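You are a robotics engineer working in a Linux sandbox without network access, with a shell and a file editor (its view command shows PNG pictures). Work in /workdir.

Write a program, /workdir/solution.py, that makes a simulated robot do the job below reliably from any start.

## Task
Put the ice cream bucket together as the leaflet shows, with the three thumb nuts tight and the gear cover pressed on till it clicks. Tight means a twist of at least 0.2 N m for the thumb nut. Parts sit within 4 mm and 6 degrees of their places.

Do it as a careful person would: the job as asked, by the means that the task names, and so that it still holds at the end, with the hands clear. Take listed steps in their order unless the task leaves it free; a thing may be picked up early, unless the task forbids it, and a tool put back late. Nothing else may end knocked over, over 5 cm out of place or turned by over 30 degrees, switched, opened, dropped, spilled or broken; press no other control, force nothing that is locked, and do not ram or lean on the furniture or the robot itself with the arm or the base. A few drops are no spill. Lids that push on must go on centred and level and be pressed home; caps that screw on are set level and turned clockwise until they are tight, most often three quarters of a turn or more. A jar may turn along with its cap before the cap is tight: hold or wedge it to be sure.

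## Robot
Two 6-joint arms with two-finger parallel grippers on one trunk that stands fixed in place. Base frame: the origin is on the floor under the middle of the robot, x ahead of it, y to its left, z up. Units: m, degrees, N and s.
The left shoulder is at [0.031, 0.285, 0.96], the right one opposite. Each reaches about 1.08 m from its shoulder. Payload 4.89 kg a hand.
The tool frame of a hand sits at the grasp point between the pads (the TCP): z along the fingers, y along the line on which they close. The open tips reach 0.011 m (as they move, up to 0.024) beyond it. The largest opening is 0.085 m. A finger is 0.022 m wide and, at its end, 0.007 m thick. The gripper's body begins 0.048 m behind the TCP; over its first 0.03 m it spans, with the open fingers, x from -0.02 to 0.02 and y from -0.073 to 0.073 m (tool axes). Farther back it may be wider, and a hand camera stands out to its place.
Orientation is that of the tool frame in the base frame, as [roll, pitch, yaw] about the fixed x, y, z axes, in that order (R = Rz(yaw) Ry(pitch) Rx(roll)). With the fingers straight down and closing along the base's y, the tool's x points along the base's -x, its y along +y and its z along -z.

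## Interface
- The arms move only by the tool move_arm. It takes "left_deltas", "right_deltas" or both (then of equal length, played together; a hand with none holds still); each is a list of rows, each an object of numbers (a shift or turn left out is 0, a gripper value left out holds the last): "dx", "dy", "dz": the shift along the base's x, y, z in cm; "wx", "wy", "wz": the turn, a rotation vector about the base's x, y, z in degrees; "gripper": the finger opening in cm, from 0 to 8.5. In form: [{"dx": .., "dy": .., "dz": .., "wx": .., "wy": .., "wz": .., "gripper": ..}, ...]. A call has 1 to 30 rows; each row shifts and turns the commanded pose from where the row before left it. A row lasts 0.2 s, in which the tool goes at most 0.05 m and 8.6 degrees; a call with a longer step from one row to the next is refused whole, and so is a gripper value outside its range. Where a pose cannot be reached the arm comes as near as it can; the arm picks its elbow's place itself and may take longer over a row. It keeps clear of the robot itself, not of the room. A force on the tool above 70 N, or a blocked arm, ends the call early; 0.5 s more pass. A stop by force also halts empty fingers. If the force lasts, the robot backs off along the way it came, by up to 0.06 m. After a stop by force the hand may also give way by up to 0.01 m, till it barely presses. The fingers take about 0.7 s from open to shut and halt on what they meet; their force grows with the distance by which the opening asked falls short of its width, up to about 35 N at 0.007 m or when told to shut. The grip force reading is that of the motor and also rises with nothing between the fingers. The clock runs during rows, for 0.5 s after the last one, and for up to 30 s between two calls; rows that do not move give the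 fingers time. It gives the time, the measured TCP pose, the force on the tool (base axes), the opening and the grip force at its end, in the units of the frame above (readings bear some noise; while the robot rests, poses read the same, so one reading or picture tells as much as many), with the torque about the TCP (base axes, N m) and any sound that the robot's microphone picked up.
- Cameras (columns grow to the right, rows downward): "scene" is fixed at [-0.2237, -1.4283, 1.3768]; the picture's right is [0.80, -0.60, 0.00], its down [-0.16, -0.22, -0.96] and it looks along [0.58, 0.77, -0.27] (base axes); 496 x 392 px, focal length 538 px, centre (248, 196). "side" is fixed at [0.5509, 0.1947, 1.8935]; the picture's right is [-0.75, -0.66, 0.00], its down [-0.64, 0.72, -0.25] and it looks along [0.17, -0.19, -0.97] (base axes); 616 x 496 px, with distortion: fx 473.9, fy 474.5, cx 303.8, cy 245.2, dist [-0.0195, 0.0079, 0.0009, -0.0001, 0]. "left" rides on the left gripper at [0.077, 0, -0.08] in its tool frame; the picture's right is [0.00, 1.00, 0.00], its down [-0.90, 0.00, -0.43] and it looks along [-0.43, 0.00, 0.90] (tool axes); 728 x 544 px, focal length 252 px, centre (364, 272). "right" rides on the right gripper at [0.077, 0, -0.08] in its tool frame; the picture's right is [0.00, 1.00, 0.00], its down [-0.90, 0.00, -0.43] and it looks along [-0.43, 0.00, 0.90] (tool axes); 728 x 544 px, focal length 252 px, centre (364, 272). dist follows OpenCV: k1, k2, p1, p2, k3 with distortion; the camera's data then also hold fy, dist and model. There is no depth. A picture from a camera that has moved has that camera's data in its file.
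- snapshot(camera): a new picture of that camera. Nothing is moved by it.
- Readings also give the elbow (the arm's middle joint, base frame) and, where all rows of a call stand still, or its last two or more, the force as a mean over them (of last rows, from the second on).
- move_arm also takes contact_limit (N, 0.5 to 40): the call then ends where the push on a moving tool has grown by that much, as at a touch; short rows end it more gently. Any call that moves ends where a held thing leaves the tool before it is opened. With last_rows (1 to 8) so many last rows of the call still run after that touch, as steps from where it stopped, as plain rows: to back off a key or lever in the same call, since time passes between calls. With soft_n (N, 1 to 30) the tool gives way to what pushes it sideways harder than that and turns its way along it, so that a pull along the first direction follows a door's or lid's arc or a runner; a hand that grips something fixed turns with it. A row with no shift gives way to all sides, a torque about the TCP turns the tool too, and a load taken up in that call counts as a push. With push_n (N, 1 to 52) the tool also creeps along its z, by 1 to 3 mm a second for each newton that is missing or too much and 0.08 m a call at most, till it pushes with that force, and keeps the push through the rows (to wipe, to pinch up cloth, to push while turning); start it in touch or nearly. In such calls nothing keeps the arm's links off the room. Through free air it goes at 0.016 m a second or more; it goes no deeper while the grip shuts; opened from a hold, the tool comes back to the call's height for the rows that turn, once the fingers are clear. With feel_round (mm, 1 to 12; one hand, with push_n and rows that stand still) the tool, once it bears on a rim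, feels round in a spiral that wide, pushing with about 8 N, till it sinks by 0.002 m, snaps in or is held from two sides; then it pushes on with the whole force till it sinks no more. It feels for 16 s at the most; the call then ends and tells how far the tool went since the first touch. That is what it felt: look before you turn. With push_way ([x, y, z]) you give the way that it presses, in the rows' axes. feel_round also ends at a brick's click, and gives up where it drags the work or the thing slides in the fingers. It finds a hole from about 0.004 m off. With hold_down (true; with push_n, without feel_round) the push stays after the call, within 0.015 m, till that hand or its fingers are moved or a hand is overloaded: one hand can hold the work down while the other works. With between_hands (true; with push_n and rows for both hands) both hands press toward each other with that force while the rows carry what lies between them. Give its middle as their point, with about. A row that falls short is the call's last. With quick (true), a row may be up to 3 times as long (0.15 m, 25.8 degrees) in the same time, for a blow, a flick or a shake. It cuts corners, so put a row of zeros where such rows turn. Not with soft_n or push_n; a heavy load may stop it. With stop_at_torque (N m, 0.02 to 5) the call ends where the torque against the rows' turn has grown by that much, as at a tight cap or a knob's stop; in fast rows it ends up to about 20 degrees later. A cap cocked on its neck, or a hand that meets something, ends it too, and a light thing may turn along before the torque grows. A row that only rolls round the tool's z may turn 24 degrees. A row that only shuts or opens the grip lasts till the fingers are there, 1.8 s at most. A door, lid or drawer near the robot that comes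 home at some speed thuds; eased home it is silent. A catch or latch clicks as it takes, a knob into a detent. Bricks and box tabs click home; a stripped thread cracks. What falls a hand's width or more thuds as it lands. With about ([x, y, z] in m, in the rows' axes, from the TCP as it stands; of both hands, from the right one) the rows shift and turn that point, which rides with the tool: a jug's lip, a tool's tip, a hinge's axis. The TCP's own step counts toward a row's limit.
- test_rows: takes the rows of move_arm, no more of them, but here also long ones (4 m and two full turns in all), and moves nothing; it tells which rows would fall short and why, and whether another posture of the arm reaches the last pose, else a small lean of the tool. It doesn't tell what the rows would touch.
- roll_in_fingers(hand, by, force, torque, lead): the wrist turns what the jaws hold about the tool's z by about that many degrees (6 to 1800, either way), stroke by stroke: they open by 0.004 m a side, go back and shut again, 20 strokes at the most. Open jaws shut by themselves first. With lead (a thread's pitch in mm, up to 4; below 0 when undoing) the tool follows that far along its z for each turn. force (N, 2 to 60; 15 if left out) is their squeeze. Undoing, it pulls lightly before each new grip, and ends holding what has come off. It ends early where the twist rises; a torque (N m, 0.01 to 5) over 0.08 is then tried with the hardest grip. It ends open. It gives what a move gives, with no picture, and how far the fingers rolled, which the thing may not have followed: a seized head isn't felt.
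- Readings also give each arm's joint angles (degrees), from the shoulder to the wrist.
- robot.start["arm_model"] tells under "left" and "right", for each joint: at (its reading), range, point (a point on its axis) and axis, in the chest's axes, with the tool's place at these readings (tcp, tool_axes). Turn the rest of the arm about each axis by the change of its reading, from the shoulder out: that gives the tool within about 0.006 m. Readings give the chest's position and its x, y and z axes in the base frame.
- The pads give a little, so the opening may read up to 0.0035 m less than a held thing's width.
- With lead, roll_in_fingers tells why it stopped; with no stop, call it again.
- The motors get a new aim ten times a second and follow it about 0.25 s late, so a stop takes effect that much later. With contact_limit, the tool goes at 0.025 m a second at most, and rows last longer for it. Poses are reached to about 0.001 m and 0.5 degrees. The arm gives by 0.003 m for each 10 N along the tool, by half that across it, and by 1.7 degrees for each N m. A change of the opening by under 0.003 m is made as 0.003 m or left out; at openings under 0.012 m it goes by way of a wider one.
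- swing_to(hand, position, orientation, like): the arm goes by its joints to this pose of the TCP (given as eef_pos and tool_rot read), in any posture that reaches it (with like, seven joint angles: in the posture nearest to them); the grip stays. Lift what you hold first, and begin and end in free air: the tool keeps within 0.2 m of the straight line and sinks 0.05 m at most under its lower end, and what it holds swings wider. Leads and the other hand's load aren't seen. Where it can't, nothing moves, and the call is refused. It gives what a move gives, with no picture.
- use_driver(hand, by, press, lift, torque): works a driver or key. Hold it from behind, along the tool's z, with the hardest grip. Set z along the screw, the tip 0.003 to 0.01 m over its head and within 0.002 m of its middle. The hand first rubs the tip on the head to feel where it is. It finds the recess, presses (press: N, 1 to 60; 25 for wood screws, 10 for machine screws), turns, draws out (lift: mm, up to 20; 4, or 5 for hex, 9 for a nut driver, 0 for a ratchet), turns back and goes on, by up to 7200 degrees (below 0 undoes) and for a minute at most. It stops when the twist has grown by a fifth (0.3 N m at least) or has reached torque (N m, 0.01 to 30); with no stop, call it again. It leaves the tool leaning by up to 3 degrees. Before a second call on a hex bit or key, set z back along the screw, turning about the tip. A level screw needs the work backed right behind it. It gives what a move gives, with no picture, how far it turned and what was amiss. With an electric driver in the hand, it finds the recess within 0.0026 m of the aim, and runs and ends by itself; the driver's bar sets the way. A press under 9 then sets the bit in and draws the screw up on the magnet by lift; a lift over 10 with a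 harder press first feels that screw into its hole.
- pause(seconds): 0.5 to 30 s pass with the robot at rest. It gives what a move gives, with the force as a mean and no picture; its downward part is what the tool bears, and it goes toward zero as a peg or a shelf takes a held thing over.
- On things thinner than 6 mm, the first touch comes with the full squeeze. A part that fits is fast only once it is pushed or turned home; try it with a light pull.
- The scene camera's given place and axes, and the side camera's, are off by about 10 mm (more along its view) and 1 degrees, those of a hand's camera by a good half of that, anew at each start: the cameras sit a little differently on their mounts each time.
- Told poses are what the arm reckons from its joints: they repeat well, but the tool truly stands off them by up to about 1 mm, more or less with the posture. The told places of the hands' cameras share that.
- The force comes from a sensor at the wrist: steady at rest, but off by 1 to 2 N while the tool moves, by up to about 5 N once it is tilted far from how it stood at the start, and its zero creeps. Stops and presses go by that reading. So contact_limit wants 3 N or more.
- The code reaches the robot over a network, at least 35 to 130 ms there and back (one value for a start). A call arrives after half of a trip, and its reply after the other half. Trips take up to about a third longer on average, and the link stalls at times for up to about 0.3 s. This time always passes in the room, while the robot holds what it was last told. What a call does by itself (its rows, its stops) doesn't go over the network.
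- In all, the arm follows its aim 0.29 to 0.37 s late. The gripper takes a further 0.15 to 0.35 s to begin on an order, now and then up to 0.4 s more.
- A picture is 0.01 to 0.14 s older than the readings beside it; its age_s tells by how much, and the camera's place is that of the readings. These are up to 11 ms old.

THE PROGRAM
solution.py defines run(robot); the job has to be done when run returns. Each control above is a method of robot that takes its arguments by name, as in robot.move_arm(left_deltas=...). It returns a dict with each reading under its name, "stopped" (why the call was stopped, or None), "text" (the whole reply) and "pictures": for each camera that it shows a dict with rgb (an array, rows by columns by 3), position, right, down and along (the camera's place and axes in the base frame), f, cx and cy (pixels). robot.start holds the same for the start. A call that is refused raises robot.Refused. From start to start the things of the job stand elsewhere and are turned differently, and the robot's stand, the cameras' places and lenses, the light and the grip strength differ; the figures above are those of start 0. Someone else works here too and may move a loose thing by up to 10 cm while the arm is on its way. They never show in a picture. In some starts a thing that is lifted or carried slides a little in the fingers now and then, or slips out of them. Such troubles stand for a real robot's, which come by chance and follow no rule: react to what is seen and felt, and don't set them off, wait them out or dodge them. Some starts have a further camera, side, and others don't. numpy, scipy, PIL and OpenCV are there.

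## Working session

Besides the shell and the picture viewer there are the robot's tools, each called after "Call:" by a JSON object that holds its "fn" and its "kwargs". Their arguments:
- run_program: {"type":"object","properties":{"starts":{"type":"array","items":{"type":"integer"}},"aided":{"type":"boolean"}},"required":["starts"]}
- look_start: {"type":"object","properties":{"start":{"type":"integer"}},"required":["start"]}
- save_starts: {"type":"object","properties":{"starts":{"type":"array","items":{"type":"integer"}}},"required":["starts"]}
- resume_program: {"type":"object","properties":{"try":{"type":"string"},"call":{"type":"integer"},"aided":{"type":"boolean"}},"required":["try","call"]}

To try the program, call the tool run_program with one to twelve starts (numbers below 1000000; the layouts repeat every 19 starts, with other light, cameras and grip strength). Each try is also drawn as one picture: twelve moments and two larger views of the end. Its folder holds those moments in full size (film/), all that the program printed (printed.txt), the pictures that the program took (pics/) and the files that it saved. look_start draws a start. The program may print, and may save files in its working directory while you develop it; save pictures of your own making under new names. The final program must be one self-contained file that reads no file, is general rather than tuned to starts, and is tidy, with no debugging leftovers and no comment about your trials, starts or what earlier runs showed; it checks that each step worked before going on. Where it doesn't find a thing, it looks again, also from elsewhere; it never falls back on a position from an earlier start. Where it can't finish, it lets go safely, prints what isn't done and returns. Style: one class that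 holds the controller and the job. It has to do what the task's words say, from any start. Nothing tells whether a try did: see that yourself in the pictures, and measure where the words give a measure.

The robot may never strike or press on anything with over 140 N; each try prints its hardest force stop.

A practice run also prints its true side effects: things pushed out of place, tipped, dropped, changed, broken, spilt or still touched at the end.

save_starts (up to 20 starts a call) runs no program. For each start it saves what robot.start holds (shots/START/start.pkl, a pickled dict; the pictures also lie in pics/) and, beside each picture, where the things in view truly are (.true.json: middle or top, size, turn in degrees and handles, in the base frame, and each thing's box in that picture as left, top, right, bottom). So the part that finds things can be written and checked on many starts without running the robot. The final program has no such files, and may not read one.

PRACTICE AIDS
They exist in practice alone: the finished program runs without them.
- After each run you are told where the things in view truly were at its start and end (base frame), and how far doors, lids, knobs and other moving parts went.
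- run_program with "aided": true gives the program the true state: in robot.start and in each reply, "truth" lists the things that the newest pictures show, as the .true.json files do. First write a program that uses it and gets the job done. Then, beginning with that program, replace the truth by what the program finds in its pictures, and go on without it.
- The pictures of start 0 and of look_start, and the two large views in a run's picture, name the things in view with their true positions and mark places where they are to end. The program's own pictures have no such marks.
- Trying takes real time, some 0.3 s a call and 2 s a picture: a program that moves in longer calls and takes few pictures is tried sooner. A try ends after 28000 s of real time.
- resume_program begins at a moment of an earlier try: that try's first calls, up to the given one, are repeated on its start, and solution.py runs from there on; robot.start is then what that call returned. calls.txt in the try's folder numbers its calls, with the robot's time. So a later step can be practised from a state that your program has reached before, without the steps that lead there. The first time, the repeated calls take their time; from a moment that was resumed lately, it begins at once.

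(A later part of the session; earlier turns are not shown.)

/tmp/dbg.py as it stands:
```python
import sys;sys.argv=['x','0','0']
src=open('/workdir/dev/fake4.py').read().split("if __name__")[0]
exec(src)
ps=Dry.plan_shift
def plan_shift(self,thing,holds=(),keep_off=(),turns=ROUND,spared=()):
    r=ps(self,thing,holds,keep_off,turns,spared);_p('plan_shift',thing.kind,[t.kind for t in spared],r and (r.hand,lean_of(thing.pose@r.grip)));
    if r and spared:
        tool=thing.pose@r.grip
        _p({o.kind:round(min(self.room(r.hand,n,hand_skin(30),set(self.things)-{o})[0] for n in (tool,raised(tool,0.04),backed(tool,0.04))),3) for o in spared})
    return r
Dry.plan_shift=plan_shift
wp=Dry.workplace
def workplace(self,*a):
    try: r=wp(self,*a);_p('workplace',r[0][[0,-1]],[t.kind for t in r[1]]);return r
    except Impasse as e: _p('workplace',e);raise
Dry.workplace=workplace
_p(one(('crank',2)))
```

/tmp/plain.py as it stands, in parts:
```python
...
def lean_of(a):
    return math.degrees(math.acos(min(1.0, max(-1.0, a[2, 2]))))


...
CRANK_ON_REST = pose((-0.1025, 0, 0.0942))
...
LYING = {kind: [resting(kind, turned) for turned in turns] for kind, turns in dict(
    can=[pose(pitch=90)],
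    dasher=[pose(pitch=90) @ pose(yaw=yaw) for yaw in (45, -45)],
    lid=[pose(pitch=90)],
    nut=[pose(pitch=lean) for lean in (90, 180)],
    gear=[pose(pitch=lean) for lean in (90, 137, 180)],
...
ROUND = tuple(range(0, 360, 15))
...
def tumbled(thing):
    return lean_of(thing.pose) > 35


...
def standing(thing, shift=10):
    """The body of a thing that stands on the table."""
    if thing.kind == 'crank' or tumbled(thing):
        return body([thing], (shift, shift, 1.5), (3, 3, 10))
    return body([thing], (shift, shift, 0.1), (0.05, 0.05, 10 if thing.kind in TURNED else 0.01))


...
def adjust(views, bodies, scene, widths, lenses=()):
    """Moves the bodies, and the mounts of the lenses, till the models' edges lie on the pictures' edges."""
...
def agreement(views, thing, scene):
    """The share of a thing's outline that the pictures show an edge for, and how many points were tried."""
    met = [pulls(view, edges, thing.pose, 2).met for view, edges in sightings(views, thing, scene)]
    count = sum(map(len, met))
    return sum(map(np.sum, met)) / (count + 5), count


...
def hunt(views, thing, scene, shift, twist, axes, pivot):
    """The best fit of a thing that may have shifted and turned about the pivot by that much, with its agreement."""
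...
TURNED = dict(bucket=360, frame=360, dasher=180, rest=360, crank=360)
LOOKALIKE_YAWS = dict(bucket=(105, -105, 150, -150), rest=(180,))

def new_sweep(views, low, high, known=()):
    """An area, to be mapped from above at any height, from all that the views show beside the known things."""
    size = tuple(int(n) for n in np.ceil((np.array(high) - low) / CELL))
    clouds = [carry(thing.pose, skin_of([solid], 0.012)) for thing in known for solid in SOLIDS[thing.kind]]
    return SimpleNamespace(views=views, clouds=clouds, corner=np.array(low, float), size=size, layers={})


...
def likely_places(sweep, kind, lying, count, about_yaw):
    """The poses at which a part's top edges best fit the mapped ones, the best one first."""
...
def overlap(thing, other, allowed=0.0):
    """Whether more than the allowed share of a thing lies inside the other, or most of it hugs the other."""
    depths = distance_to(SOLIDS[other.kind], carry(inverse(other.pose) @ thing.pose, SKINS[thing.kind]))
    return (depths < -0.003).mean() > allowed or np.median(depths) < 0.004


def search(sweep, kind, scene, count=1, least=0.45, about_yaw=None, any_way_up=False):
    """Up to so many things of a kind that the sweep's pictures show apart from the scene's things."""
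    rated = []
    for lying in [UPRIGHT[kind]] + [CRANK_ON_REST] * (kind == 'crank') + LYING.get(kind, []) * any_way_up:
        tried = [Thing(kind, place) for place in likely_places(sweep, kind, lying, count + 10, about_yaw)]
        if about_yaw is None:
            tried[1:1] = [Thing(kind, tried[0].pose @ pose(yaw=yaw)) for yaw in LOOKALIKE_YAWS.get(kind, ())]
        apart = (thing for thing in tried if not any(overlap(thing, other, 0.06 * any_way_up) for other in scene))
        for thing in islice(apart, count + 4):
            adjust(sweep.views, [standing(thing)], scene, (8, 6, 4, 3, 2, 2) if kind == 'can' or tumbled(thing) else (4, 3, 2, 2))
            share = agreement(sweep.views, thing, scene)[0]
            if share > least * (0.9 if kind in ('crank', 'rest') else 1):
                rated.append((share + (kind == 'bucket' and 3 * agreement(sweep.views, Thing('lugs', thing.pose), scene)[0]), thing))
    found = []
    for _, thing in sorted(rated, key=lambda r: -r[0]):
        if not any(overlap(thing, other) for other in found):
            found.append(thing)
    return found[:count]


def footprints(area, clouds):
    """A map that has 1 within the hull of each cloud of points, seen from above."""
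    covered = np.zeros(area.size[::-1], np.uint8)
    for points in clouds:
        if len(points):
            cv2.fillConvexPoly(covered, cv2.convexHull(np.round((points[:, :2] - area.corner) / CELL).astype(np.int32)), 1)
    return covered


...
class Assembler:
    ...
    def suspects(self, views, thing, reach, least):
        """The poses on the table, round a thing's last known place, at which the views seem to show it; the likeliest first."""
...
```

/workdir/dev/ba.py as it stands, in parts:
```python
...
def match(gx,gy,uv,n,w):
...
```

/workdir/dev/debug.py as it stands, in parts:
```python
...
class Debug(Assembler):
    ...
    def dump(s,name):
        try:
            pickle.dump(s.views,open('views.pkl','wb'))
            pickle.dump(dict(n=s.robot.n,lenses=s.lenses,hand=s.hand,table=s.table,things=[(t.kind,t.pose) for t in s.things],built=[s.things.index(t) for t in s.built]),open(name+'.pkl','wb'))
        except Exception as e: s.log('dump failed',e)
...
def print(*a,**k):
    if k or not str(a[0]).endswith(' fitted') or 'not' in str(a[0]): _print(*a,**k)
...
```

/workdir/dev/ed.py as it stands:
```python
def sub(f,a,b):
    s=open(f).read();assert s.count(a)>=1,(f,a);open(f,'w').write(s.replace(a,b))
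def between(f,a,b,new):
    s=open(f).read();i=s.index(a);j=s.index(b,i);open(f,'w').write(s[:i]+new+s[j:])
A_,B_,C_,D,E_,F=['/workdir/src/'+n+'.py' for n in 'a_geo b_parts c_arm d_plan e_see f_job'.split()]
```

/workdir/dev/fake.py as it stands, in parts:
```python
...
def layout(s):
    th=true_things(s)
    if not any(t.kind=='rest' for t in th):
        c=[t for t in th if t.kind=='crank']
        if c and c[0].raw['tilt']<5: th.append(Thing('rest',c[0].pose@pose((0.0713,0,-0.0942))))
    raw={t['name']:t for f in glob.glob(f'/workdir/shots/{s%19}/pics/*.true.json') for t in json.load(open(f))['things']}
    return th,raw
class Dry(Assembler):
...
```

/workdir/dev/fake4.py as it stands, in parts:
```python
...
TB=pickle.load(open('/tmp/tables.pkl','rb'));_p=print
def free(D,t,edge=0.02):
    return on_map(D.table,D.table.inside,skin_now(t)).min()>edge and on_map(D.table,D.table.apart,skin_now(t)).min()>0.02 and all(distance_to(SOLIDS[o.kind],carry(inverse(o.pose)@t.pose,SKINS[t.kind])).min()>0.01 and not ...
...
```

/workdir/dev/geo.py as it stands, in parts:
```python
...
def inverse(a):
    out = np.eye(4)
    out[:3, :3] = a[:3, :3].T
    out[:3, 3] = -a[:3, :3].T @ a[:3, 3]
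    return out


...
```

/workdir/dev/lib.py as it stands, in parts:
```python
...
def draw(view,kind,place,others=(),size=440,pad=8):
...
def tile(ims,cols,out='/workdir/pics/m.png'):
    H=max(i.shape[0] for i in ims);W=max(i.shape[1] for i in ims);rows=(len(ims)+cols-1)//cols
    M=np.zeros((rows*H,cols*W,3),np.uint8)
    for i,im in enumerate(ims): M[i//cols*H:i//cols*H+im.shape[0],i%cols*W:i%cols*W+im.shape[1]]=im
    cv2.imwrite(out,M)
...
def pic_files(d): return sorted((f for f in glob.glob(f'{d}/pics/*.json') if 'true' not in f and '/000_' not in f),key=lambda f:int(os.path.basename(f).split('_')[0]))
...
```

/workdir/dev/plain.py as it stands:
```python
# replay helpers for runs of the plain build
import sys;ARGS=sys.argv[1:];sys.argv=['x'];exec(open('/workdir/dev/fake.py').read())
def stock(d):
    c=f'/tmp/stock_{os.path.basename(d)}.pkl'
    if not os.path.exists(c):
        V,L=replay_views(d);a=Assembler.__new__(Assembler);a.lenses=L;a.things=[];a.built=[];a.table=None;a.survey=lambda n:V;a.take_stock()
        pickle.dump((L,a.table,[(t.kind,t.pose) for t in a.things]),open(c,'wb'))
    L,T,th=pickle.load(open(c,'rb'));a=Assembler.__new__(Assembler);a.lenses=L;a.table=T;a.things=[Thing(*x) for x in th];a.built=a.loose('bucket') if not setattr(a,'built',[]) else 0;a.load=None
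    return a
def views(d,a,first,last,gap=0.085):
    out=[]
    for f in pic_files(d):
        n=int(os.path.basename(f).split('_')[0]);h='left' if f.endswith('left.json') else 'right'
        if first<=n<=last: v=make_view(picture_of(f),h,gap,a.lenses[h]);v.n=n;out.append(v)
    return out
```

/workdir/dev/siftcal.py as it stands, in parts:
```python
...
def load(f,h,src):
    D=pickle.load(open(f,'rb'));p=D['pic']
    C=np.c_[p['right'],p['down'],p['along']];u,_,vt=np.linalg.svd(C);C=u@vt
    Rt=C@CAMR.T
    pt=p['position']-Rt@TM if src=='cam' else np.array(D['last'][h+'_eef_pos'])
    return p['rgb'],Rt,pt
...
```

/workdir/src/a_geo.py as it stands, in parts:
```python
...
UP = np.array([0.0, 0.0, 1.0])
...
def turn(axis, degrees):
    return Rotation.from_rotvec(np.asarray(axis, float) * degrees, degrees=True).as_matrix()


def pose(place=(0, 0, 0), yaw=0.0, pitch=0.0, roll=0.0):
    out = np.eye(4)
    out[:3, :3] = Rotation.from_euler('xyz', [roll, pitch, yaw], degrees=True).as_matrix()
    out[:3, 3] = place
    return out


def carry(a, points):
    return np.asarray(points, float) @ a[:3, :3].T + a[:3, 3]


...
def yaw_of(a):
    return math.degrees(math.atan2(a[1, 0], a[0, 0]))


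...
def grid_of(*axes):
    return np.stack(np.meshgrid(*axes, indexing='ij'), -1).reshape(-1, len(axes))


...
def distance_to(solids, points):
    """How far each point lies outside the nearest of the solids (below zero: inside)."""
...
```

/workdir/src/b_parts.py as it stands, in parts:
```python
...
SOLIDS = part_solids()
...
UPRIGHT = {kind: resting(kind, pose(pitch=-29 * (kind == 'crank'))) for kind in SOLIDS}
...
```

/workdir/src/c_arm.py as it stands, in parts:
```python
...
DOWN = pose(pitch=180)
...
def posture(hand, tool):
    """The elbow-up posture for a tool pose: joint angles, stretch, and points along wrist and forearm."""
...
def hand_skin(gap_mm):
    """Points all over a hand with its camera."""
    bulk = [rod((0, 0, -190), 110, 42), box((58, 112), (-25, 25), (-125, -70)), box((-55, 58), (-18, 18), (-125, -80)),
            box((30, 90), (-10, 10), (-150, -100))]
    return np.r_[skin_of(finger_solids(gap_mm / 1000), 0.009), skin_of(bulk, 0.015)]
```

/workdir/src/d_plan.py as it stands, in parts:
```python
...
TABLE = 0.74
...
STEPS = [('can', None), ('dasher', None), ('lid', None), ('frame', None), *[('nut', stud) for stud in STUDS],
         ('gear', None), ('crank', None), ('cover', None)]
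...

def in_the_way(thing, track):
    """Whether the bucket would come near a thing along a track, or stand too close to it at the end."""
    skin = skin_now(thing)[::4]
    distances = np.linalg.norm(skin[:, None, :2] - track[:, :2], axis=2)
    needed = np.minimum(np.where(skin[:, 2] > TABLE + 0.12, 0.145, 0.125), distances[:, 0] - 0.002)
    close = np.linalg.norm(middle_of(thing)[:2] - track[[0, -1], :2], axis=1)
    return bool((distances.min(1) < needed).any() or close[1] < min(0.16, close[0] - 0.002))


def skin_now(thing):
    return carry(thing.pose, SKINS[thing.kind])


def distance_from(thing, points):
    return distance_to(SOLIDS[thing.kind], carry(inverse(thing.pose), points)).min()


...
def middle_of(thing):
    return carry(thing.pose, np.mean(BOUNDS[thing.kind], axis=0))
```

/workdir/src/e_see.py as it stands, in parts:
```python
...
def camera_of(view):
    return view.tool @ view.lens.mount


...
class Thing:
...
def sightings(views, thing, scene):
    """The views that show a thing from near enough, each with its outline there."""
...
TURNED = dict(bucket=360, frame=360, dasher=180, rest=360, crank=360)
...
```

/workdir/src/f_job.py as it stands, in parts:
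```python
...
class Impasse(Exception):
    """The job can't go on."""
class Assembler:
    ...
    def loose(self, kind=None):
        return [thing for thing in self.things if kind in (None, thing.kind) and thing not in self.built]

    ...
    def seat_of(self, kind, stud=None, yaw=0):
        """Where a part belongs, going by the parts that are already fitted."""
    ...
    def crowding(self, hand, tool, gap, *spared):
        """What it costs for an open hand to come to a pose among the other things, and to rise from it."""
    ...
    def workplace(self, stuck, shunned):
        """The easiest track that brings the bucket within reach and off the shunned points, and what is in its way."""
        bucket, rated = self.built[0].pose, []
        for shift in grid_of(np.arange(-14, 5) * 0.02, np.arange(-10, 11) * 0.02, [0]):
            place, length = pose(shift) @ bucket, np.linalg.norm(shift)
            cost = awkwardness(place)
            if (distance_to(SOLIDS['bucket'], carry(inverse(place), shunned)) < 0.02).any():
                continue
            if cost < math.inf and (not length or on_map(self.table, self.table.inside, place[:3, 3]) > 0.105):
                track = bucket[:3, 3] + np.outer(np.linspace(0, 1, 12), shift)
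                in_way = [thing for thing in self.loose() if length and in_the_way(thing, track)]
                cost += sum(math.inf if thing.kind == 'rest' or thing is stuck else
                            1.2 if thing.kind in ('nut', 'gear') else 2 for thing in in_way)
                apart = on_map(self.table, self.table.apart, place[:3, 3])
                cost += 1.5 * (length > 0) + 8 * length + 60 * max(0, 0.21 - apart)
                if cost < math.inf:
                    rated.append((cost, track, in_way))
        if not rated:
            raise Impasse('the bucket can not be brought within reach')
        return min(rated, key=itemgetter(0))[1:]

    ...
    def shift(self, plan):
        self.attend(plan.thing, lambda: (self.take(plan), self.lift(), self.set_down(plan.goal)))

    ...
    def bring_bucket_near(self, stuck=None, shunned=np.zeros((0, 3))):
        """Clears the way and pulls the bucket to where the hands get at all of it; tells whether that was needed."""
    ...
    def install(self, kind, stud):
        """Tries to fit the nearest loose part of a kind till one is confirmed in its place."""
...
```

```bash
cd /workdir; python - <<'E'
exec(open('dev/ed.py').read())
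between(F,"            tool, bulk = thing.pose @ wished.grip, hand_skin(round(wished","        raise Impasse(f'the {thing.kind} is out of reach')","""            hand, tool = wished.hand, thing.pose @ wished.grip
            wrist = posture(hand, tool).balls[:5, None] + grid_of(*[(-0.035, 0.035)] * 3)
            arm = np.r_[carry(tool, hand_skin(85)[::5]), wrist.reshape(-1, 3), skin_now(thing)[::5]]
            other = min(group, key=lambda other: distance_from(other, arm))
            with suppress(Impasse):
                if other.kind == 'bucket' and self.bring_bucket_near(thing, arm):
                    return
            plan = other.kind != 'bucket' and self.plan_shift(other, (), [*keep_off, arm, skin_now(other)])
            if plan:
                return self.shift(plan)
""")
E
python /tmp/dbg.py; (time python dev/fake4.py 0 40 crank cover can dasher lid frame nut gear) > /tmp/f4.txt 2>&1; grep -c ' ok ' /tmp/f4.txt; grep -v ' ok takes=[123] ' /tmp/f4.txt
```

```text
plan_shift crank [] None
plan_shift crank ['bucket', 'bucket', 'can', 'dasher', 'lid', 'frame', 'nut', 'nut', 'nut', 'gear'] ('right', 149.0)
{'bucket': np.float64(0.006), 'can': 0.04, 'dasher': 0.04, 'lid': 0.04, 'frame': np.float64(0.007), 'nut': 0.04, 'gear': 0.04}
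workplace [[ 0.74 -0.05  0.74]
 [ 0.72 -0.05  0.74]] []
workplace [[ 0.72 -0.05  0.74]
 [ 0.72 -0.05  0.74]] []
plan_shift crank [] None
plan_shift crank ['cover'] None
plan_shift crank ['bucket', 'bucket', 'can', 'dasher', 'lid', 'frame', 'nut', 'nut', 'nut', 'gear'] ('right', 149.0)
{'bucket': np.float64(0.006), 'can': 0.04, 'dasher': 0.04, 'lid': 0.04, 'frame': np.float64(0.011), 'nut': 0.04, 'gear': 0.04}
workplace [[ 0.72 -0.05  0.74]
 [ 0.72 -0.05  0.74]] []
plan_shift crank ['cover', 'bucket', 'bucket', 'can', 'dasher', 'lid', 'frame', 'nut', 'nut', 'nut', 'gear'] ('right', 149.0)
{'cover': 0.04, 'bucket': np.float64(0.006), 'can': 0.04, 'dasher': 0.04, 'lid': 0.04, 'frame': np.float64(0.011), 'nut': 0.04, 'gear': 0.04}
workplace [[ 0.72 -0.05  0.74]
 [ 0.72 -0.05  0.74]] []
plan_shift crank ['cover', 'bucket', 'bucket', 'can', 'dasher', 'lid', 'frame', 'nut', 'nut', 'nut', 'gear'] ('right', 149.0)
{'cover': 0.04, 'bucket': np.float64(0.006), 'can': 0.04, 'dasher': 0.04, 'lid': 0.04, 'frame': np.float64(0.011), 'nut': 0.04, 'gear': 0.04}
workplace [[ 0.72 -0.05  0.74]
 [ 0.72 -0.05  0.74]] []
plan_shift crank ['cover', 'bucket', 'bucket', 'can', 'dasher', 'lid', 'frame', 'nut', 'nut', 'nut', 'gear'] ('right', 149.0)
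{'cover': 0.04, 'bucket': np.float64(0.006), 'can': 0.04, 'dasher': 0.04, 'lid': 0.04, 'frame': np.float64(0.011), 'nut': 0.04, 'gear': 0.04}
workplace [[ 0.72 -0.05  0.74]
 [ 0.72 -0.05  0.74]] []
crank 2 FAIL the crank is out of reach takes=1 25s B(0.74 -0.05 -115) @(0.98 -0.11 -158)| bucket:r0 pull(-0.02 0.00)->(0.72 -0.05)
307
crank 2 FAIL the crank is out of reach takes=1 25s B(0.74 -0.05 -115) @(0.98 -0.11 -158)| bucket:r0 pull(-0.02 0.00)->(0.72 -0.05)
crank 7 FAIL the crank is out of reach takes=0 17s B(0.74 -0.16 9) @(1.06 -0.37 -117)|
crank 21 FAIL the crank is out of reach takes=0 14s B(0.75 0.03 104) @(1.06 -0.46 -88)|
crank 23 FAIL the crank is out of reach takes=0 17s B(0.78 -0.11 -99) @(1.03 -0.00 -94)|
crank 34 FAIL the crank is out of reach takes=0 12s B(0.73 -0.06 -31) @(1.10 -0.53 -111)|
frame 4 FAIL the frame is out of reach takes=0 13s B(0.76 -0.11 39) @(1.03 -0.55 136)|
frame 15 FAIL the frame is out of reach takes=0 12s B(0.69 -0.13 134) @(1.07 -0.38 168)|
frame 18 FAIL the frame is out of reach takes=0 14s B(0.70 0.15 101) @(1.04 -0.56 118)|
frame 21 FAIL the frame is out of reach takes=0 12s B(0.71 -0.06 59) @(1.06 -0.53 -123)|
frame 26 FAIL the frame is out of reach takes=0 14s B(0.77 0.16 -22) @(1.10 -0.18 46)|
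frame 27 FAIL the frame is out of reach takes=0 8s B(0.78 -0.09 40) @(1.00 -0.48 -169)|
frame 32 FAIL the frame is out of reach takes=0 11s B(0.72 0.06 46) @(0.99 -0.11 172)|
frame 34 FAIL the frame is out of reach takes=0 16s B(0.73 0.05 -164) @(1.10 -0.46 -121)|

real	6m5.387s
user	11m54.334s
sys	0m8.201s
```

```bash
cd /workdir; cat src/c_arm.py; cat > /tmp/pos.py <<'E'
import sys;sys.argv=['x'];exec(open('/workdir/dev/fake.py').read())
for s in range(19):
    try: th,raw=layout(s)
    except Exception as e: print(s,e);continue
    print(s,' '.join(f"{t.kind[:3]}({middle_of(t)[0]:.2f},{middle_of(t)[1]:.2f}"+(f",{yaw_of(t.pose):.0f})" if t.kind in TURNED else ')') for t in th))
E
python /tmp/pos.py
```

```text
# ---------------------------------------------------------------- the arms and hands

HANDS = ('left', 'right')
DOWN = pose(pitch=180)
SHOULDER = np.array([0.06, 0.42, 0.96])
UPPER_ARM, FOREARM, SIDE_STEP, WRIST_LINK, HAND_LENGTH = 0.425, 0.392, 0.134, 0.1, 0.242
JOINT_RANGES = np.array([[-170, 170], [-95, 112], [2, 164], [-66, 273], [-170, 170], [-175, 175]])
FULL_STRETCH = 0.812
WIDEST = 0.085
CAMERA_AHEAD = 0.077
SETTLING_ROWS = 4


def cross(a, b):
    return np.array([a[1] * b[2] - a[2] * b[1], a[2] * b[0] - a[0] * b[2], a[0] * b[1] - a[1] * b[0]])


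def mirror(hand):
    return np.array([1.0, 1.0 if hand == 'left' else -1.0, 1.0])


def posture(hand, tool):
    """The elbow-up posture for a tool pose: joint angles, stretch, and points along wrist and forearm."""
    flip = mirror(hand)
    x, z = tool[:3, 0] * flip, tool[:3, 2] * flip
    wrist = tool[:3, 3] * flip - HAND_LENGTH * z - SHOULDER
    heading = math.atan2(wrist[1], wrist[0]) + math.asin(min(1.0, SIDE_STEP / math.hypot(wrist[0], wrist[1])))
    ahead = np.array([math.cos(heading), math.sin(heading), 0])
    aside = cross(ahead, UP)
    link = unit(cross(aside, z))
    joint = wrist - WRIST_LINK * link
    stretch = math.hypot(joint @ ahead, joint[2])
    elbow = math.acos(min(1.0, (stretch ** 2 - UPPER_ARM ** 2 - FOREARM ** 2) / (2 * UPPER_ARM * FOREARM)))
    lift = (math.atan2(joint @ ahead, joint[2])
            - math.atan2(FOREARM * math.sin(elbow), UPPER_ARM + FOREARM * math.cos(elbow)))
    angles = np.degrees([-heading, lift, elbow, lift + elbow + math.atan2(link[2], link @ ahead),
                         math.acos(min(1.0, max(-1.0, z @ aside))), math.atan2(x @ cross(z, link), -x @ link)])
    knee, end = UPPER_ARM * (ahead * math.sin(lift) + UP * math.cos(lift)), joint - SIDE_STEP * aside
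    balls = [wrist, wrist + 0.05 * z, (wrist + joint) / 2, joint, (joint + end) / 2]
    balls += [end + share * (knee - end) for share in (0, 0.15, 0.3, 0.45, 0.6)]
    within = (angles > JOINT_RANGES[:, 0] + 3).all() and (angles < JOINT_RANGES[:, 1] - 3).all()
    return SimpleNamespace(angles=angles, stretch=stretch, balls=(np.array(balls) + SHOULDER) * flip,
                           reached=within and stretch <= FULL_STRETCH and 25 < angles[4] < 155)


def drawn_in(hand, tool):
    """The pose, drawn toward the shoulder as far as is needed to reach it."""
    for _ in range(6):
        beyond = posture(hand, tool).stretch - FULL_STRETCH
        if beyond <= 0:
            break
        tool = pose(unit((SHOULDER * mirror(hand) - tool[:3, 3]) * (1, 1, 0)) * (beyond + 0.002)) @ tool
    return tool


def raised(a, height):
    return pose(UP * height) @ a


def glide(a, b, pace=0.045, laps=0):
    """Poses from a (left out) to b, a row apart, that turn about the vertical as far as they can, and laps more."""
    change = b[:3, :3] @ a[:3, :3].T
    yaw = math.degrees(math.atan2(change[1, 0] - change[0, 1], change[0, 0] + change[1, 1])) + 360 * laps
    step = difference(b, a)
    step[3:] = Rotation.from_matrix(turn(UP, -yaw) @ change).as_rotvec()
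    angle = math.hypot(yaw, math.degrees(np.linalg.norm(step[3:])))
    count = max(1, math.ceil(np.linalg.norm(step[:3]) / pace), math.ceil(angle / 7.5))
    return [nudged(nudged(a, share * step), np.r_[0, 0, 0, 0, 0, math.radians(share * yaw)])
            for share in np.arange(1, count + 1) / count]


def row_between(a, b):
    """The row of move_arm that leads from pose a to pose b."""
    step = difference(b, a)
    return dict(zip(('dx', 'dy', 'dz', 'wx', 'wy', 'wz'), np.r_[100 * step[:3], np.degrees(step[3:])].tolist()))


def tip_reach(gap):
    """How far the finger tips stand beyond the TCP at this opening."""
    return 0.024 - 0.0571 * (1 - math.sqrt(1 - (gap / 0.1142 - 0.103) ** 2))


def finger_solids(gap):
    """Pads, fingers, links and palm of a gripper, in its tool frame."""
    y, tip = gap * 500, tip_reach(gap) * 1000
    solids = []
    for yaw in (0, 180):
        solids += [box((-11, 11), (y, y + 7), (tip - 37.5, tip), yaw),
                   box((-8, 8), (y + 7, y + 13), (tip - 42, tip - 8), yaw),
                   box((-14, 14), (0.8 * y, y + 19), (-60, tip - 37), yaw),
                   box((-14, 14), (y + 17, y + 33), (-60, tip - 43), yaw),
                   box((-14, 14), (y, min(y + 48, 74)), (-70, tip - 57), yaw)]
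    return solids + [box((-20, 20), (-68, 68), (-120, -48))]


@lru_cache(maxsize=None)
def hand_skin(gap_mm):
    """Points all over a hand with its camera."""
    bulk = [rod((0, 0, -190), 110, 42), box((58, 112), (-25, 25), (-125, -70)), box((-55, 58), (-18, 18), (-125, -80)),
            box((30, 90), (-10, 10), (-150, -100))]
    return np.r_[skin_of(finger_solids(gap_mm / 1000), 0.009), skin_of(bulk, 0.015)]
0 cra(0.66,-0.41,-100) lid(1.03,-0.45) res(0.67,-0.37,-100) can(0.97,-0.26) gea(0.65,0.30) das(0.81,-0.26,-167) cov(0.79,-0.46) fra(0.86,0.24,-92) buc(0.80,-0.03,-86) nut(0.63,0.03) nut(0.63,0.11) nut(0.64,0.43)
1 cra(0.63,-0.43,-96) lid(0.87,-0.47) res(0.63,-0.40,-96) can(1.06,-0.20) gea(0.67,0.37) das(0.84,-0.30,-145) cov(0.60,-0.18) fra(0.86,0.21,-92) buc(0.80,-0.06,-179) nut(0.60,0.02) nut(0.65,0.18) nut(0.82,0.46)
2 cra(0.64,-0.42,-91) lid(0.99,-0.47) res(0.64,-0.39,-91) can(0.95,-0.28) gea(0.64,0.42) das(0.78,-0.32,-146) cov(0.75,-0.49) fra(0.83,0.21,0) buc(0.72,-0.10,-94) nut(0.62,0.21) nut(0.72,0.05) nut(0.82,0.38)
3 cra(0.79,-0.38,-88) lid(0.92,-0.47) res(0.70,-0.41,-90) can(1.06,-0.25) gea(0.72,0.35) das(1.03,-0.10,-92) cov(0.75,-0.58) fra(0.92,0.26,-93) buc(0.77,-0.10,-28) nut(0.66,0.19) nut(0.71,0.19) nut(0.75,0.14)
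4 cra(0.70,-0.28,-111) lid(0.84,-0.48) res(0.72,-0.25,-111) can(1.13,-0.31) gea(0.68,0.52) das(0.91,-0.19,0) cov(0.93,-0.29) fra(0.82,0.31,-84) buc(0.86,0.03,176) nut(0.66,-0.06) nut(0.68,0.10) nut(0.70,0.04)
5 cra(0.70,-0.44,-86) lid(0.94,-0.48) can(1.09,-0.22) gea(0.70,0.19) das(0.81,-0.32,-82) cov(0.74,-0.59) fra(0.88,0.26,-177) buc(0.79,-0.09,-146) nut(0.66,0.26) nut(0.70,0.43) nut(0.84,0.43) res(0.70,-0.41,-86)
6 cra(0.68,-0.50,-90) lid(0.98,-0.55) res(0.68,-0.47,-90) can(0.96,-0.35) gea(0.76,0.36) das(0.72,-0.32,169) cov(0.79,-0.56) fra(0.90,0.15,-11) buc(0.85,-0.13,-88) nut(0.66,-0.05) nut(0.70,0.03) nut(0.72,0.17)
7 cra(0.98,-0.22,2) lid(1.11,-0.41) res(0.65,-0.46,-90) can(0.87,-0.34) gea(0.63,0.24) das(0.74,-0.34,-75) cov(0.79,-0.48) fra(0.83,0.25,74) buc(0.82,-0.05,0) nut(0.65,0.13) nut(0.65,0.36) nut(0.66,0.02)
8 cra(0.66,-0.20,75) lid(0.83,-0.52) res(0.70,-0.36,-90) can(1.10,-0.24) gea(0.66,0.35) das(0.93,-0.28,131) cov(0.80,-0.37) fra(0.84,0.25,-89) buc(0.86,-0.05,-101) nut(0.68,0.04) nut(0.72,0.43) nut(0.72,0.48)
9 cra(0.66,-0.14,92) lid(0.99,-0.46) res(0.65,-0.36,-90) can(1.02,-0.30) gea(0.66,0.44) das(0.77,-0.29,-51) cov(0.80,-0.45) fra(0.81,0.26,96) buc(0.83,-0.03,-1) nut(0.64,0.13) nut(0.65,0.07) nut(0.65,0.01)
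10 cra(0.65,-0.08,75) lid(0.79,-0.27) res(0.65,-0.36,-90) can(0.94,-0.30) gea(0.63,0.29) das(0.64,-0.23,-91) cov(0.90,-0.48) fra(0.83,0.26,-94) buc(0.83,-0.01,0) nut(0.62,-0.01) nut(0.67,0.20) nut(0.73,0.43)
11 cra(0.64,-0.43,-87) lid(1.03,-0.26) res(0.63,-0.40,-87) can(0.86,-0.26) gea(0.63,0.40) das(0.65,-0.25,30) cov(0.76,-0.39) fra(0.84,0.29,-85) buc(0.80,-0.00,1) nut(0.60,0.25) nut(0.64,0.04) nut(0.65,0.33)
12 cra(0.72,-0.35,-100) lid(1.00,-0.46) res(0.73,-0.31,-100) can(0.97,-0.26) gea(0.63,0.39) das(0.72,-0.15,111) cov(0.99,-0.07) fra(0.85,0.44,93) buc(0.74,0.06,-177) nut(0.65,0.47) nut(0.66,0.26) nut(0.78,0.26)
13 cra(0.64,-0.35,-105) lid(1.05,-0.26) res(0.65,-0.32,-105) can(0.95,-0.03) gea(0.63,0.38) das(0.69,-0.18,60) cov(0.83,-0.31) fra(0.81,0.30,84) buc(0.73,0.02,-86) nut(0.60,0.31) nut(0.61,0.52) nut(0.89,0.12)
14 cra(0.63,-0.41,-117) lid(0.97,-0.37) res(0.65,-0.38,-117) can(0.97,-0.16) gea(0.64,0.42) das(0.80,-0.23,-20) cov(0.78,-0.39) fra(0.84,0.29,-98) buc(0.75,-0.03,1) nut(0.61,0.28) nut(0.63,0.19) nut(0.96,0.03)
15 cra(0.70,-0.24,-84) lid(0.97,-0.34) res(0.69,-0.20,-84) can(0.95,-0.19) gea(0.69,0.09) das(0.81,-0.25,-154) cov(0.83,-0.39) fra(0.89,0.35,-86) buc(0.88,0.01,93) nut(0.71,-0.10) nut(0.71,0.17) nut(0.91,0.53)
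16 cra(0.66,-0.24,99) lid(0.83,-0.56) res(0.70,-0.41,-90) can(1.00,-0.28) gea(0.73,0.43) das(0.78,-0.28,-154) cov(0.82,-0.43) fra(0.88,0.21,-91) buc(0.84,-0.07,-87) nut(0.65,0.08) nut(0.69,0.25) nut(0.71,0.13)
17 cra(0.66,-0.40,-72) lid(0.96,-0.41) res(0.65,-0.37,-72) can(1.01,-0.24) gea(0.64,0.22) das(0.81,-0.30,-102) cov(0.78,-0.42) fra(0.84,0.28,103) buc(0.78,-0.03,-8) nut(0.61,0.29) nut(0.61,0.01) nut(0.70,-0.27)
18 cra(0.64,-0.48,-113) lid(0.96,-0.50) res(0.66,-0.46,-113) can(1.02,-0.33) gea(0.66,0.41) das(0.88,-0.33,-154) cov(0.80,-0.49) fra(0.85,0.29,-2) buc(0.84,-0.09,-100) nut(0.65,0.28) nut(0.71,0.11) nut(0.78,0.11)
```

```bash
cd /workdir; python - <<'E'
s=open('/tmp/dbg.py').read()
s=s.replace("        _p({o.kind:","        _p('crowd',self.crowding(r.hand,tool,0.03,thing),[(o.kind,[round(distance_from(o,[b])-0.055,3) for b in posture(r.hand,tool).balls]) for o in spared if o.kind in('nut','bucket','frame')])\n        0 and _p({o.kind:")
open('/tmp/dbg.py','w').write(s)
E
python /tmp/dbg.py | head -8 | sed 's/np.float64//g'
```

```text
plan_shift crank [] None
plan_shift crank ['bucket', 'bucket', 'can', 'dasher', 'lid', 'frame', 'nut', 'nut', 'nut', 'gear'] ('right', 149.0)
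crowd inf [('bucket', [(0.059), (0.041), (0.025), (0.011), (0.06), (0.115), (0.13), (0.149), (0.177), (0.212)]), ('bucket', [(0.059), (0.041), (0.025), (0.011), (0.06), (0.115), (0.13), (0.149), (0.177), (0.212)]), ('frame', [(0.065), (0.041), (0.033), (0.015), (0.057), (0.115), (0.111), (0.114), (0.135), (0.17)]), ('nut', [(0.049), (0.029), (0.016), (-0.0), (0.047), (0.108), (0.133), (0.169), (0.213), (0.262)]), ('nut', [(0.172), (0.161), (0.156), (0.151), (0.216), (0.282), (0.294), (0.314), (0.342), (0.376)]), ('nut', [(0.227), (0.233), (0.186), (0.15), (0.203), (0.261), (0.244), (0.238), (0.243), (0.258)])]
workplace [[ 0.74 -0.05  0.74]
 [ 0.72 -0.05  0.74]] []
workplace [[ 0.72 -0.05  0.74]
 [ 0.72 -0.05  0.74]] []
plan_shift crank [] None
```

```bash
cd /workdir; python - <<'E'
exec(open('dev/ed.py').read())
sub(F,"""        bucket, rated = self.built[0].pose, []
        for shift in grid_of""","""        bucket, rated, shunned = self.built[0].pose, [], shunned[shunned[:, 2] < TABLE + 0.2]
        for shift in grid_of""")
sub(F,"if (distance_to(SOLIDS['bucket'], carry(inverse(place), shunned)) < 0.02).any():","if (np.linalg.norm(shunned[:, :2] - place[:2, 3], axis=1) < berth(shunned)).any():")
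sub(D,"""def in_the_way(thing, track):""",'''def berth(points):
    """How far from the bucket's axis each point has to keep; the lugs stand out at the top."""
    return np.where(points[:, 2] > TABLE + 0.12, 0.145, 0.125)


def in_the_way(thing, track):''')
sub(D,"np.minimum(np.where(skin[:, 2] > TABLE + 0.12, 0.145, 0.125), distances[:, 0] - 0.002)","np.minimum(berth(skin), distances[:, 0] - 0.002)")
E
python /tmp/dbg.py | tail -8 | cut -c1-200
cat > dev/fake5.py <<'E'
# fuzz: real layouts, one part moved by 5-10 cm just before it is needed: fake5.py lo hi kinds
import sys;ARGS5=sys.argv[1:];sys.argv=['x'];exec(open('/workdir/dev/fake4.py').read().split('def one')[0])
def one(a):
    global print
    kind,seed=a;s=STARTS[seed%10];D=Dry(s,TB[s]);g=np.random.default_rng(seed+1000*len(kind));print=lambda *a:D.log.append('['+' '.join(map(str,a))[:45]+']')
    c=f'/tmp/near_{s}.pkl'
    if not os.path.exists(c):
        D.bring_bucket_near();pickle.dump([t.pose for t in D.things],open(c+str(os.getpid()),'wb'));os.rename(c+str(os.getpid()),c)
    for t,p in zip(D.things,pickle.load(open(c,'rb'))): t.pose=p
    D.T={'left':pose((0.45,0.5,1.08))@DOWN,'right':pose((0.6,-0.3,1.08))@DOWN};D.hand='right'
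    steps=[i for i,(k,_) in enumerate(STEPS) if k==kind];n=steps[g.integers(len(steps))];stud=STEPS[n][1];b=D.built[0]
    for k,st in STEPS[:n]:
        t=D.loose(k)[0];t.pose=D.seat_of(k,st);D.built.append(t)
    t=D.loose(kind)[0];p0=t.pose.copy()
    for _ in range(300):
        sh=turn(UP,g.uniform(-70,70))@(g.uniform(0.07,0.1),0,0)
        t.pose=pose(middle_of(Thing(kind,p0))*(1,1,0)+sh+UP*TABLE,yaw_of(p0)+g.uniform(-30,30))@UPRIGHT[kind]
        if free(D,t,0.0): break
    else: return f'{kind} {seed} ok takes=1 skip'
    D.log=['B(%.2f %.2f %.0f) @(%.2f %.2f %.0f)|'%(*b.pose[:2,3],yaw_of(b.pose),*middle_of(t)[:2],yaw_of(t.pose))];t0=time.time()
    try: D.install(kind,stud);ok='ok'
    except Impasse as e: ok='FAIL '+str(e)
    takes=sum(bool(re.match(r'\w+:[lr]\d',x)) for x in D.log)
    return f'{kind} {seed} {ok} takes={takes} {time.time()-t0:.0f}s '+' '.join(D.log)[:260]
if __name__=='__main__':
    lo,hi=map(int,ARGS5[:2])
    with Pool(2) as p:
        for r in p.imap(one,[(k,i) for k in ARGS5[2:] for i in range(lo,hi)]): _p(r,flush=True)
E
(time python dev/fake5.py 0 30 frame can lid dasher crank cover) > /tmp/f5.txt 2>&1; grep -c ' ok ' /tmp/f5.txt; grep -c skip /tmp/f5.txt; grep -v ' ok takes=[123] ' /tmp/f5.txt
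```

```text
plan_shift crank ['bucket', 'bucket', 'can', 'dasher', 'lid', 'frame', 'nut', 'nut', 'nut', 'gear'] ('right', 149.0)
crowd inf [('bucket', [np.float64(0.059), np.float64(0.041), np.float64(0.025), np.float64(0.011), np.float64(0.06), np.float64(0.115), np.float64(0.13), np.float64(0.149), np.float64(0.177), np.float
workplace [[ 0.74 -0.05  0.74]
 [ 0.72  0.07  0.74]] []
workplace [[0.72 0.07 0.74]
 [0.72 0.07 0.74]] []
plan_shift crank [] ('right', 149.0)
crank 2 ok takes=3 10s B(0.74 -0.05 -115) @(0.98 -0.11 -158)| bucket:l0 pull(-0.02 0.12)->(0.72 0.07) crank:r31 >(1.00 -0.11) crank:r1
169
0
can 0 FAIL the can is out of reach takes=0 21s B(0.69 -0.02 -179) @(1.14 -0.21 151)|
can 2 FAIL the can is out of reach takes=0 20s B(0.73 -0.05 176) @(1.18 -0.38 -162)|
can 12 FAIL the can is out of reach takes=0 20s B(0.73 -0.05 176) @(1.18 -0.37 161)|
can 16 FAIL the can is out of reach takes=0 19s B(0.74 -0.06 -101) @(1.16 -0.19 -154)|
can 20 FAIL the can is out of reach takes=0 20s B(0.69 -0.02 -179) @(1.14 -0.16 150)|
can 22 FAIL the can is out of reach takes=0 18s B(0.73 -0.05 176) @(1.21 -0.35 179)|
can 26 FAIL the can is out of reach takes=0 17s B(0.74 -0.06 -101) @(1.16 -0.21 -141)|
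lid 5 FAIL the lid is out of reach takes=0 16s B(0.69 -0.03 -0) @(1.17 -0.50 -101)|
lid 15 FAIL the lid is out of reach takes=0 16s B(0.69 -0.03 -0) @(1.15 -0.48 -68)|
lid 25 FAIL the lid is out of reach takes=0 15s B(0.69 -0.03 -0) @(1.16 -0.37 -96)|
crank 26 FAIL the crank is out of reach takes=0 11s B(0.74 -0.06 -101) @(1.02 -0.47 102)|

real	3m13.680s
user	6m21.605s
sys	0m2.918s
```

```bash
cd /workdir; python - <<'E'
exec(open('dev/ed.py').read())
between(E_,"def search(sweep,","def footprints(",'''def best_lie(views, thing, scene):
    """The agreement and the best fit of a small part that lies on its side, turned any way, about where it is now."""
    spot = np.r_[middle_of(thing)[:2], TABLE]
    places = [pose(spot, yaw) @ lying for lying in LYING[thing.kind] if lean_of(lying) < 175 for yaw in ROUND[::2]]
    fits = [hunt(views, Thing(thing.kind, place), scene, (8, 8, 1), (2, 2, 16), np.eye(3), spot) for place in places]
    place, share = max(fits, key=itemgetter(1))
    return share, Thing(thing.kind, place)


def distinct(rated):
    """The things of a rated list, the best first, without those that share a better one's place."""
    found = []
    for _, thing in sorted(rated, key=itemgetter(0), reverse=True):
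        if not any(overlap(thing, other) for other in found):
            found.append(thing)
    return found


def search(sweep, kind, scene, count=1, least=0.45, about_yaw=None, any_way_up=False):
    """Up to so many things of a kind that the sweep's pictures show apart from the scene's things."""
    def apart(thing):
        return not any(overlap(thing, other, 0.06 * any_way_up) for other in scene)

    def lugs_share(thing):
        return agreement(sweep.views, Thing('lugs', thing.pose), scene)[0] if kind == 'bucket' else 0

    rated = []
    for lying in [UPRIGHT[kind]] + [CRANK_ON_REST] * (kind == 'crank') + LYING.get(kind, []) * any_way_up:
        tried = [Thing(kind, place) for place in likely_places(sweep, kind, lying, count + 10, about_yaw)]
        if about_yaw is None:
            tried[1:1] = [Thing(kind, tried[0].pose @ pose(yaw=yaw)) for yaw in LOOKALIKE_YAWS.get(kind, ())]
        for thing in islice(filter(apart, tried), count + 4):
            widths = (8, 6, 4, 3, 2, 2) if kind == 'can' or tumbled(thing) else (4, 3, 2, 2)
            adjust(sweep.views, [standing(thing)], scene, widths)
            rated.append((agreement(sweep.views, thing, scene)[0], thing))
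    if any_way_up and kind in SMALL and all(share < 0.55 for share, _ in rated):
        lies = [best_lie(sweep.views, thing, scene) for thing in distinct([r for r in rated if r[0] > 0.15])[:2]]
        rated += [(share, thing) for share, thing in lies if apart(thing)]
    least *= 0.9 if kind in ('crank', 'rest') else 1
    return distinct([(share + 3 * lugs_share(thing), thing) for share, thing in rated if share > least])[:count]


''')
sub(E_,"LOOKALIKE_YAWS = dict","SMALL = ('nut', 'gear')\nLOOKALIKE_YAWS = dict")
E
cat > /tmp/n100.py <<'E'
exec(open('/workdir/dev/plain.py').read())
d='/workdir/runs/022_start100';a=stock(d)
print([(t.kind,middle_of(t).round(3)) for t in a.things])
print([ (os.path.basename(f)) for f in pic_files(d) if int(os.path.basename(f).split('_')[0])>300])
E
python /tmp/n100.py; sed -n 300,345p runs/022_start100/calls.txt | cut -c1-160
```

```text
[('bucket', array([ 0.79, -0.09,  0.83])), ('frame', array([0.88, 0.26, 0.76])), ('rest', array([ 0.7 , -0.41,  0.79])), ('can', array([ 1.09, -0.22,  0.8 ])), ('lid', array([ 0.94, -0.48,  0.75])), ('cover', array([ 0.74, -0.59,  0.77])), ('dasher', array([ 0.8 , -0.32,  0.82])), ('gear', array([0.7 , 0.19, 0.75])), ('nut', array([0.84, 0.43, 0.75])), ('nut', array([0.66, 0.26, 0.75])), ('nut', array([0.7 , 0.43, 0.75])), ('crank', array([ 0.7 , -0.44,  0.8 ]))]
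['301_left.json', '306_left.json', '308_left.json', '310_left.json', '312_left.json', '314_left.json', '316_left.json', '322_left.json', '324_left.json', '326_left.json', '328_left.json', '331_left.json', '333_left.json', '336_right.json', '338_right.json', '340_right.json', '342_right.json', '345_right.json', '347_right.json', '349_right.json', '352_left.json', '354_left.json', '356_left.json', '358_left.json', '360_left.json', '362_left.json', '364_left.json', '368_right.json', '370_right.json', '372_right.json', '374_right.json', '376_right.json', '378_right.json', '380_right.json', '383_left.json', '385_left.json', '387_left.json', '389_left.json', '391_left.json', '393_left.json', '396_left.json', '399_right.json', '401_right.json', '403_right.json', '405_right.json', '407_right.json', '409_right.json', '411_right.json', '414_left.json', '416_left.json', '418_left.json', '420_left.json', '422_left.json', '425_left.json', '427_left.json']
300 898.2 s move_arm
301 898.2 s snapshot
302 902.5 s move_arm
303 902.5 s snapshot
304 908.6 s move_arm
305 908.7 s snapshot
306 912.0 s move_arm
307 912.0 s snapshot
308 917.7 s move_arm
309 920.4 s move_arm
310 920.4 s snapshot
311 923.3 s move_arm
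312 923.4 s snapshot
313 926.5 s move_arm
314 926.5 s snapshot
315 928.8 s move_arm
316 928.8 s snapshot
317 933.1 s move_arm
318 933.1 s snapshot
319 939.3 s move_arm
320 939.3 s snapshot
321 942.6 s move_arm
322 942.6 s snapshot
323 949.5 s move_arm
324 951.8 s move_arm
325 951.9 s snapshot
326 954.7 s move_arm
327 954.8 s snapshot
328 957.9 s move_arm
329 957.9 s snapshot
330 960.2 s move_arm
331 960.2 s snapshot
332 964.5 s move_arm
333 964.5 s snapshot
334 970.6 s move_arm
335 970.7 s snapshot
336 974.0 s move_arm
337 974.0 s snapshot
338 978.9 s move_arm
339 981.2 s move_arm
340 981.2 s snapshot
341 984.1 s move_arm
342 984.1 s snapshot
343 987.2 s move_arm
344 987.3 s snapshot
345 989.5 s move_arm
```

```bash
cd /workdir; ls runs/022_start100 | head; cat > /tmp/n100.py <<'E'
exec(open('/workdir/dev/plain.py').read())
d='/workdir/runs/022_start100';a=stock(d)
V=views(d,a,336,364)
a.things=[t for t in a.things if t.kind in('bucket','rest','crank','gear','cover')];b=a.built[0]
b.pose=search(new_sweep(V,(0.5,-0.3),(1.0,0.3)),'bucket',[],1,0.2)[0].pose;print(b.pose[:3,3],yaw_of(b.pose))
for k,st in STEPS[:6]:
    t=Thing(k,a.seat_of(k,st));a.things.append(t);a.built.append(t)
nut=Thing('nut',pose((0.70,0.30,TABLE)));a.things.append(nut)
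def show(V,name,reach,least,p=(0.70,0.30)):
    nut.pose=pose((*p,TABLE));t0=time.time();r=a.suspects(V,nut,reach,least)
    others=[t for t in a.things if t is not nut]
    print(name,len(V),f'{time.time()-t0:.0f}s',[(middle_of(Thing('nut',p)).round(3).tolist(),round(lean_of(p)),round(agreement(V,Thing('nut',p),others)[0],2)) for p in r],flush=True)
for last in (326,328,331,333): show(views(d,a,322,last),f'first..{last}',0.17,0.25)
for lo,hi in ((322,333),(336,364),(368,396),(399,427)): show(views(d,a,lo,hi),f'{lo}',0.55,0.25)
for p in ((0.9,0.1),(0.9,-0.3),(0.6,-0.2),(1.05,0.4)): show(V,f'empty{p}',0.17,0.25,p)
E
python /tmp/n100.py
```

```text
calls.txt
film
film.png
pics
printed.txt
solution.py
[ 0.74 -0.04  0.74] -145.977711338973
first..326 3 3s [([0.726, 0.385, 0.753], 91, np.float64(0.53)), ([0.683, 0.195, 0.748], 180, np.float64(0.27)), ([0.703, 0.213, 0.753], 90, np.float64(0.26))]
first..328 4 5s [([0.725, 0.385, 0.754], 91, np.float64(0.45)), ([0.719, 0.202, 0.752], 88, np.float64(0.3))]
first..331 5 6s [([0.725, 0.385, 0.754], 92, np.float64(0.44)), ([0.718, 0.205, 0.752], 87, np.float64(0.32))]
first..333 6 7s [([0.716, 0.207, 0.752], 88, np.float64(0.34)), ([0.685, 0.195, 0.747], 179, np.float64(0.26))]
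322 6 8s [([0.725, 0.385, 0.753], 92, np.float64(0.44)), ([0.716, 0.207, 0.752], 88, np.float64(0.34))]
336 14 5s [([0.725, 0.384, 0.752], 91, np.float64(0.59))]
368 14 6s [([1.12, 0.291, 0.753], 87, np.float64(0.58)), ([0.725, 0.384, 0.753], 90, np.float64(0.55))]
399 14 3s [([0.725, 0.384, 0.752], 92, np.float64(0.47))]
empty(0.9, 0.1) 14 4s [([0.721, 0.194, 0.752], 87, np.float64(0.44))]
empty(0.9, -0.3) 14 7s []
empty(0.6, -0.2) 14 7s []
empty(1.05, 0.4) 14 1s [([1.112, 0.224, 0.754], 88, np.float64(0.31))]
```

```bash
cd /workdir; sed -n 1,200p dev/lib.py | grep -n "^def" ; sed -n '/^def draw/,/^def /p;/^def tile/,/^def /p' dev/lib.py
```

```text
7:def true_pose(t):
12:def true_things(s):
18:def tool_of(now,hand):
20:def new_lens(D,hand):
22:def load_view(f,lenses,hand=None):
27:def survey_views(s,lenses): return [load_view(f,lenses) for f in sorted(glob.glob(f'/workdir/runs/011_start{s}/[lr]0?.pkl'))]
29:def draw(view,kind,place,others=(),size=440,pad=8):
40:def tile(ims,cols,out='/workdir/pics/m.png'):
45:def run_views(d):
50:def get_view(R,n):
55:def pick(th,kind,near=None):
59:def pic_files(d): return sorted((f for f in glob.glob(f'{d}/pics/*.json') if 'true' not in f and '/000_' not in f),key=lambda f:int(os.path.basename(f).split('_')[0]))
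60:def picture_of(f):
62:def told_mounts():
67:def replay_views(d,first=0,count=14,lenses=None):
def draw(view,kind,place,others=(),size=440,pad=8):
    E=outline(view,kind,place,others);uv=in_picture(view,E,inverse(camera_of(view))@place)[1]
    if not len(E): return np.zeros((size,size,3),np.uint8)
    met=pulls(view,E,place,2).met
    lo,hi=uv.min(0),uv.max(0);m=(lo+hi)/2;half=max((hi-lo).max()/2+pad,20);k=size/2/half
    A=np.array([[k,0,size/2-k*m[0]],[0,k,size/2-k*m[1]]]);im=cv2.warpAffine(view.rgb[...,::-1].copy(),A,(size,size),flags=cv2.INTER_CUBIC)
    im=(255*(im/255.)**0.8).astype(np.uint8)
    for p,ok in zip(uv@A[:,:2].T+A[:,2],met):
        x,y=int(p[0]+.5),int(p[1]+.5)
        if 1<=x<size-1 and 1<=y<size-1: im[y-1:y+1,x-1:x+1]=(255,255,0) if ok else (255,0,255)
    return im
def tile(ims,cols,out='/workdir/pics/m.png'):
def tile(ims,cols,out='/workdir/pics/m.png'):
    H=max(i.shape[0] for i in ims);W=max(i.shape[1] for i in ims);rows=(len(ims)+cols-1)//cols
    M=np.zeros((rows*H,cols*W,3),np.uint8)
    for i,im in enumerate(ims): M[i//cols*H:i//cols*H+im.shape[0],i%cols*W:i%cols*W+im.shape[1]]=im
    cv2.imwrite(out,M)
def run_views(d):
```

```bash
cd /workdir; cat >> /tmp/n100.py <<'E'
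E
python - <<'E'
s=open('/tmp/n100.py').read().split('for last in')[0]
s+='''
ims=[]
for lo,hi in ((368,396),(322,333)):
    V=views(d,a,lo,hi);nut.pose=pose((0.7,0.3,TABLE));others=[t for t in a.things if t is not nut]
    for p in a.suspects(V,nut,0.55,0.25):
        S=sightings(V,Thing('nut',p),others);print(p[:3,3],agreement(V,Thing('nut',p),others),[round(np.linalg.norm(p[:3,3]-camera_of(v)[:3,3]),2) for v,_ in S])
        row=[draw(v,'nut',p,others,220,25) for v,_ in S[:6]];ims+=row+[np.zeros((220,220,3),np.uint8)]*(6-len(row))
tile(ims,6)
'''
open('/tmp/n100b.py','w').write(s)
E
python /tmp/n100b.py
```

```text
[ 0.74 -0.04  0.74] -145.977711338973
[1.12 0.3  0.75] (np.float64(0.5846153846153846), 60) [np.float64(0.5)]
[0.73 0.39 0.75] (np.float64(0.5517241379310345), 401) [np.float64(0.5), np.float64(0.4), np.float64(0.43), np.float64(0.48), np.float64(0.4), np.float64(0.39), np.float64(0.38)]
[0.73 0.39 0.75] (np.float64(0.4397905759162304), 377) [np.float64(0.21), np.float64(0.33), np.float64(0.31), np.float64(0.3), np.float64(0.33), np.float64(0.32)]
[0.72 0.21 0.75] (np.float64(0.3364485981308411), 316) [np.float64(0.3), np.float64(0.39), np.float64(0.33), np.float64(0.35), np.float64(0.44), np.float64(0.42)]
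```

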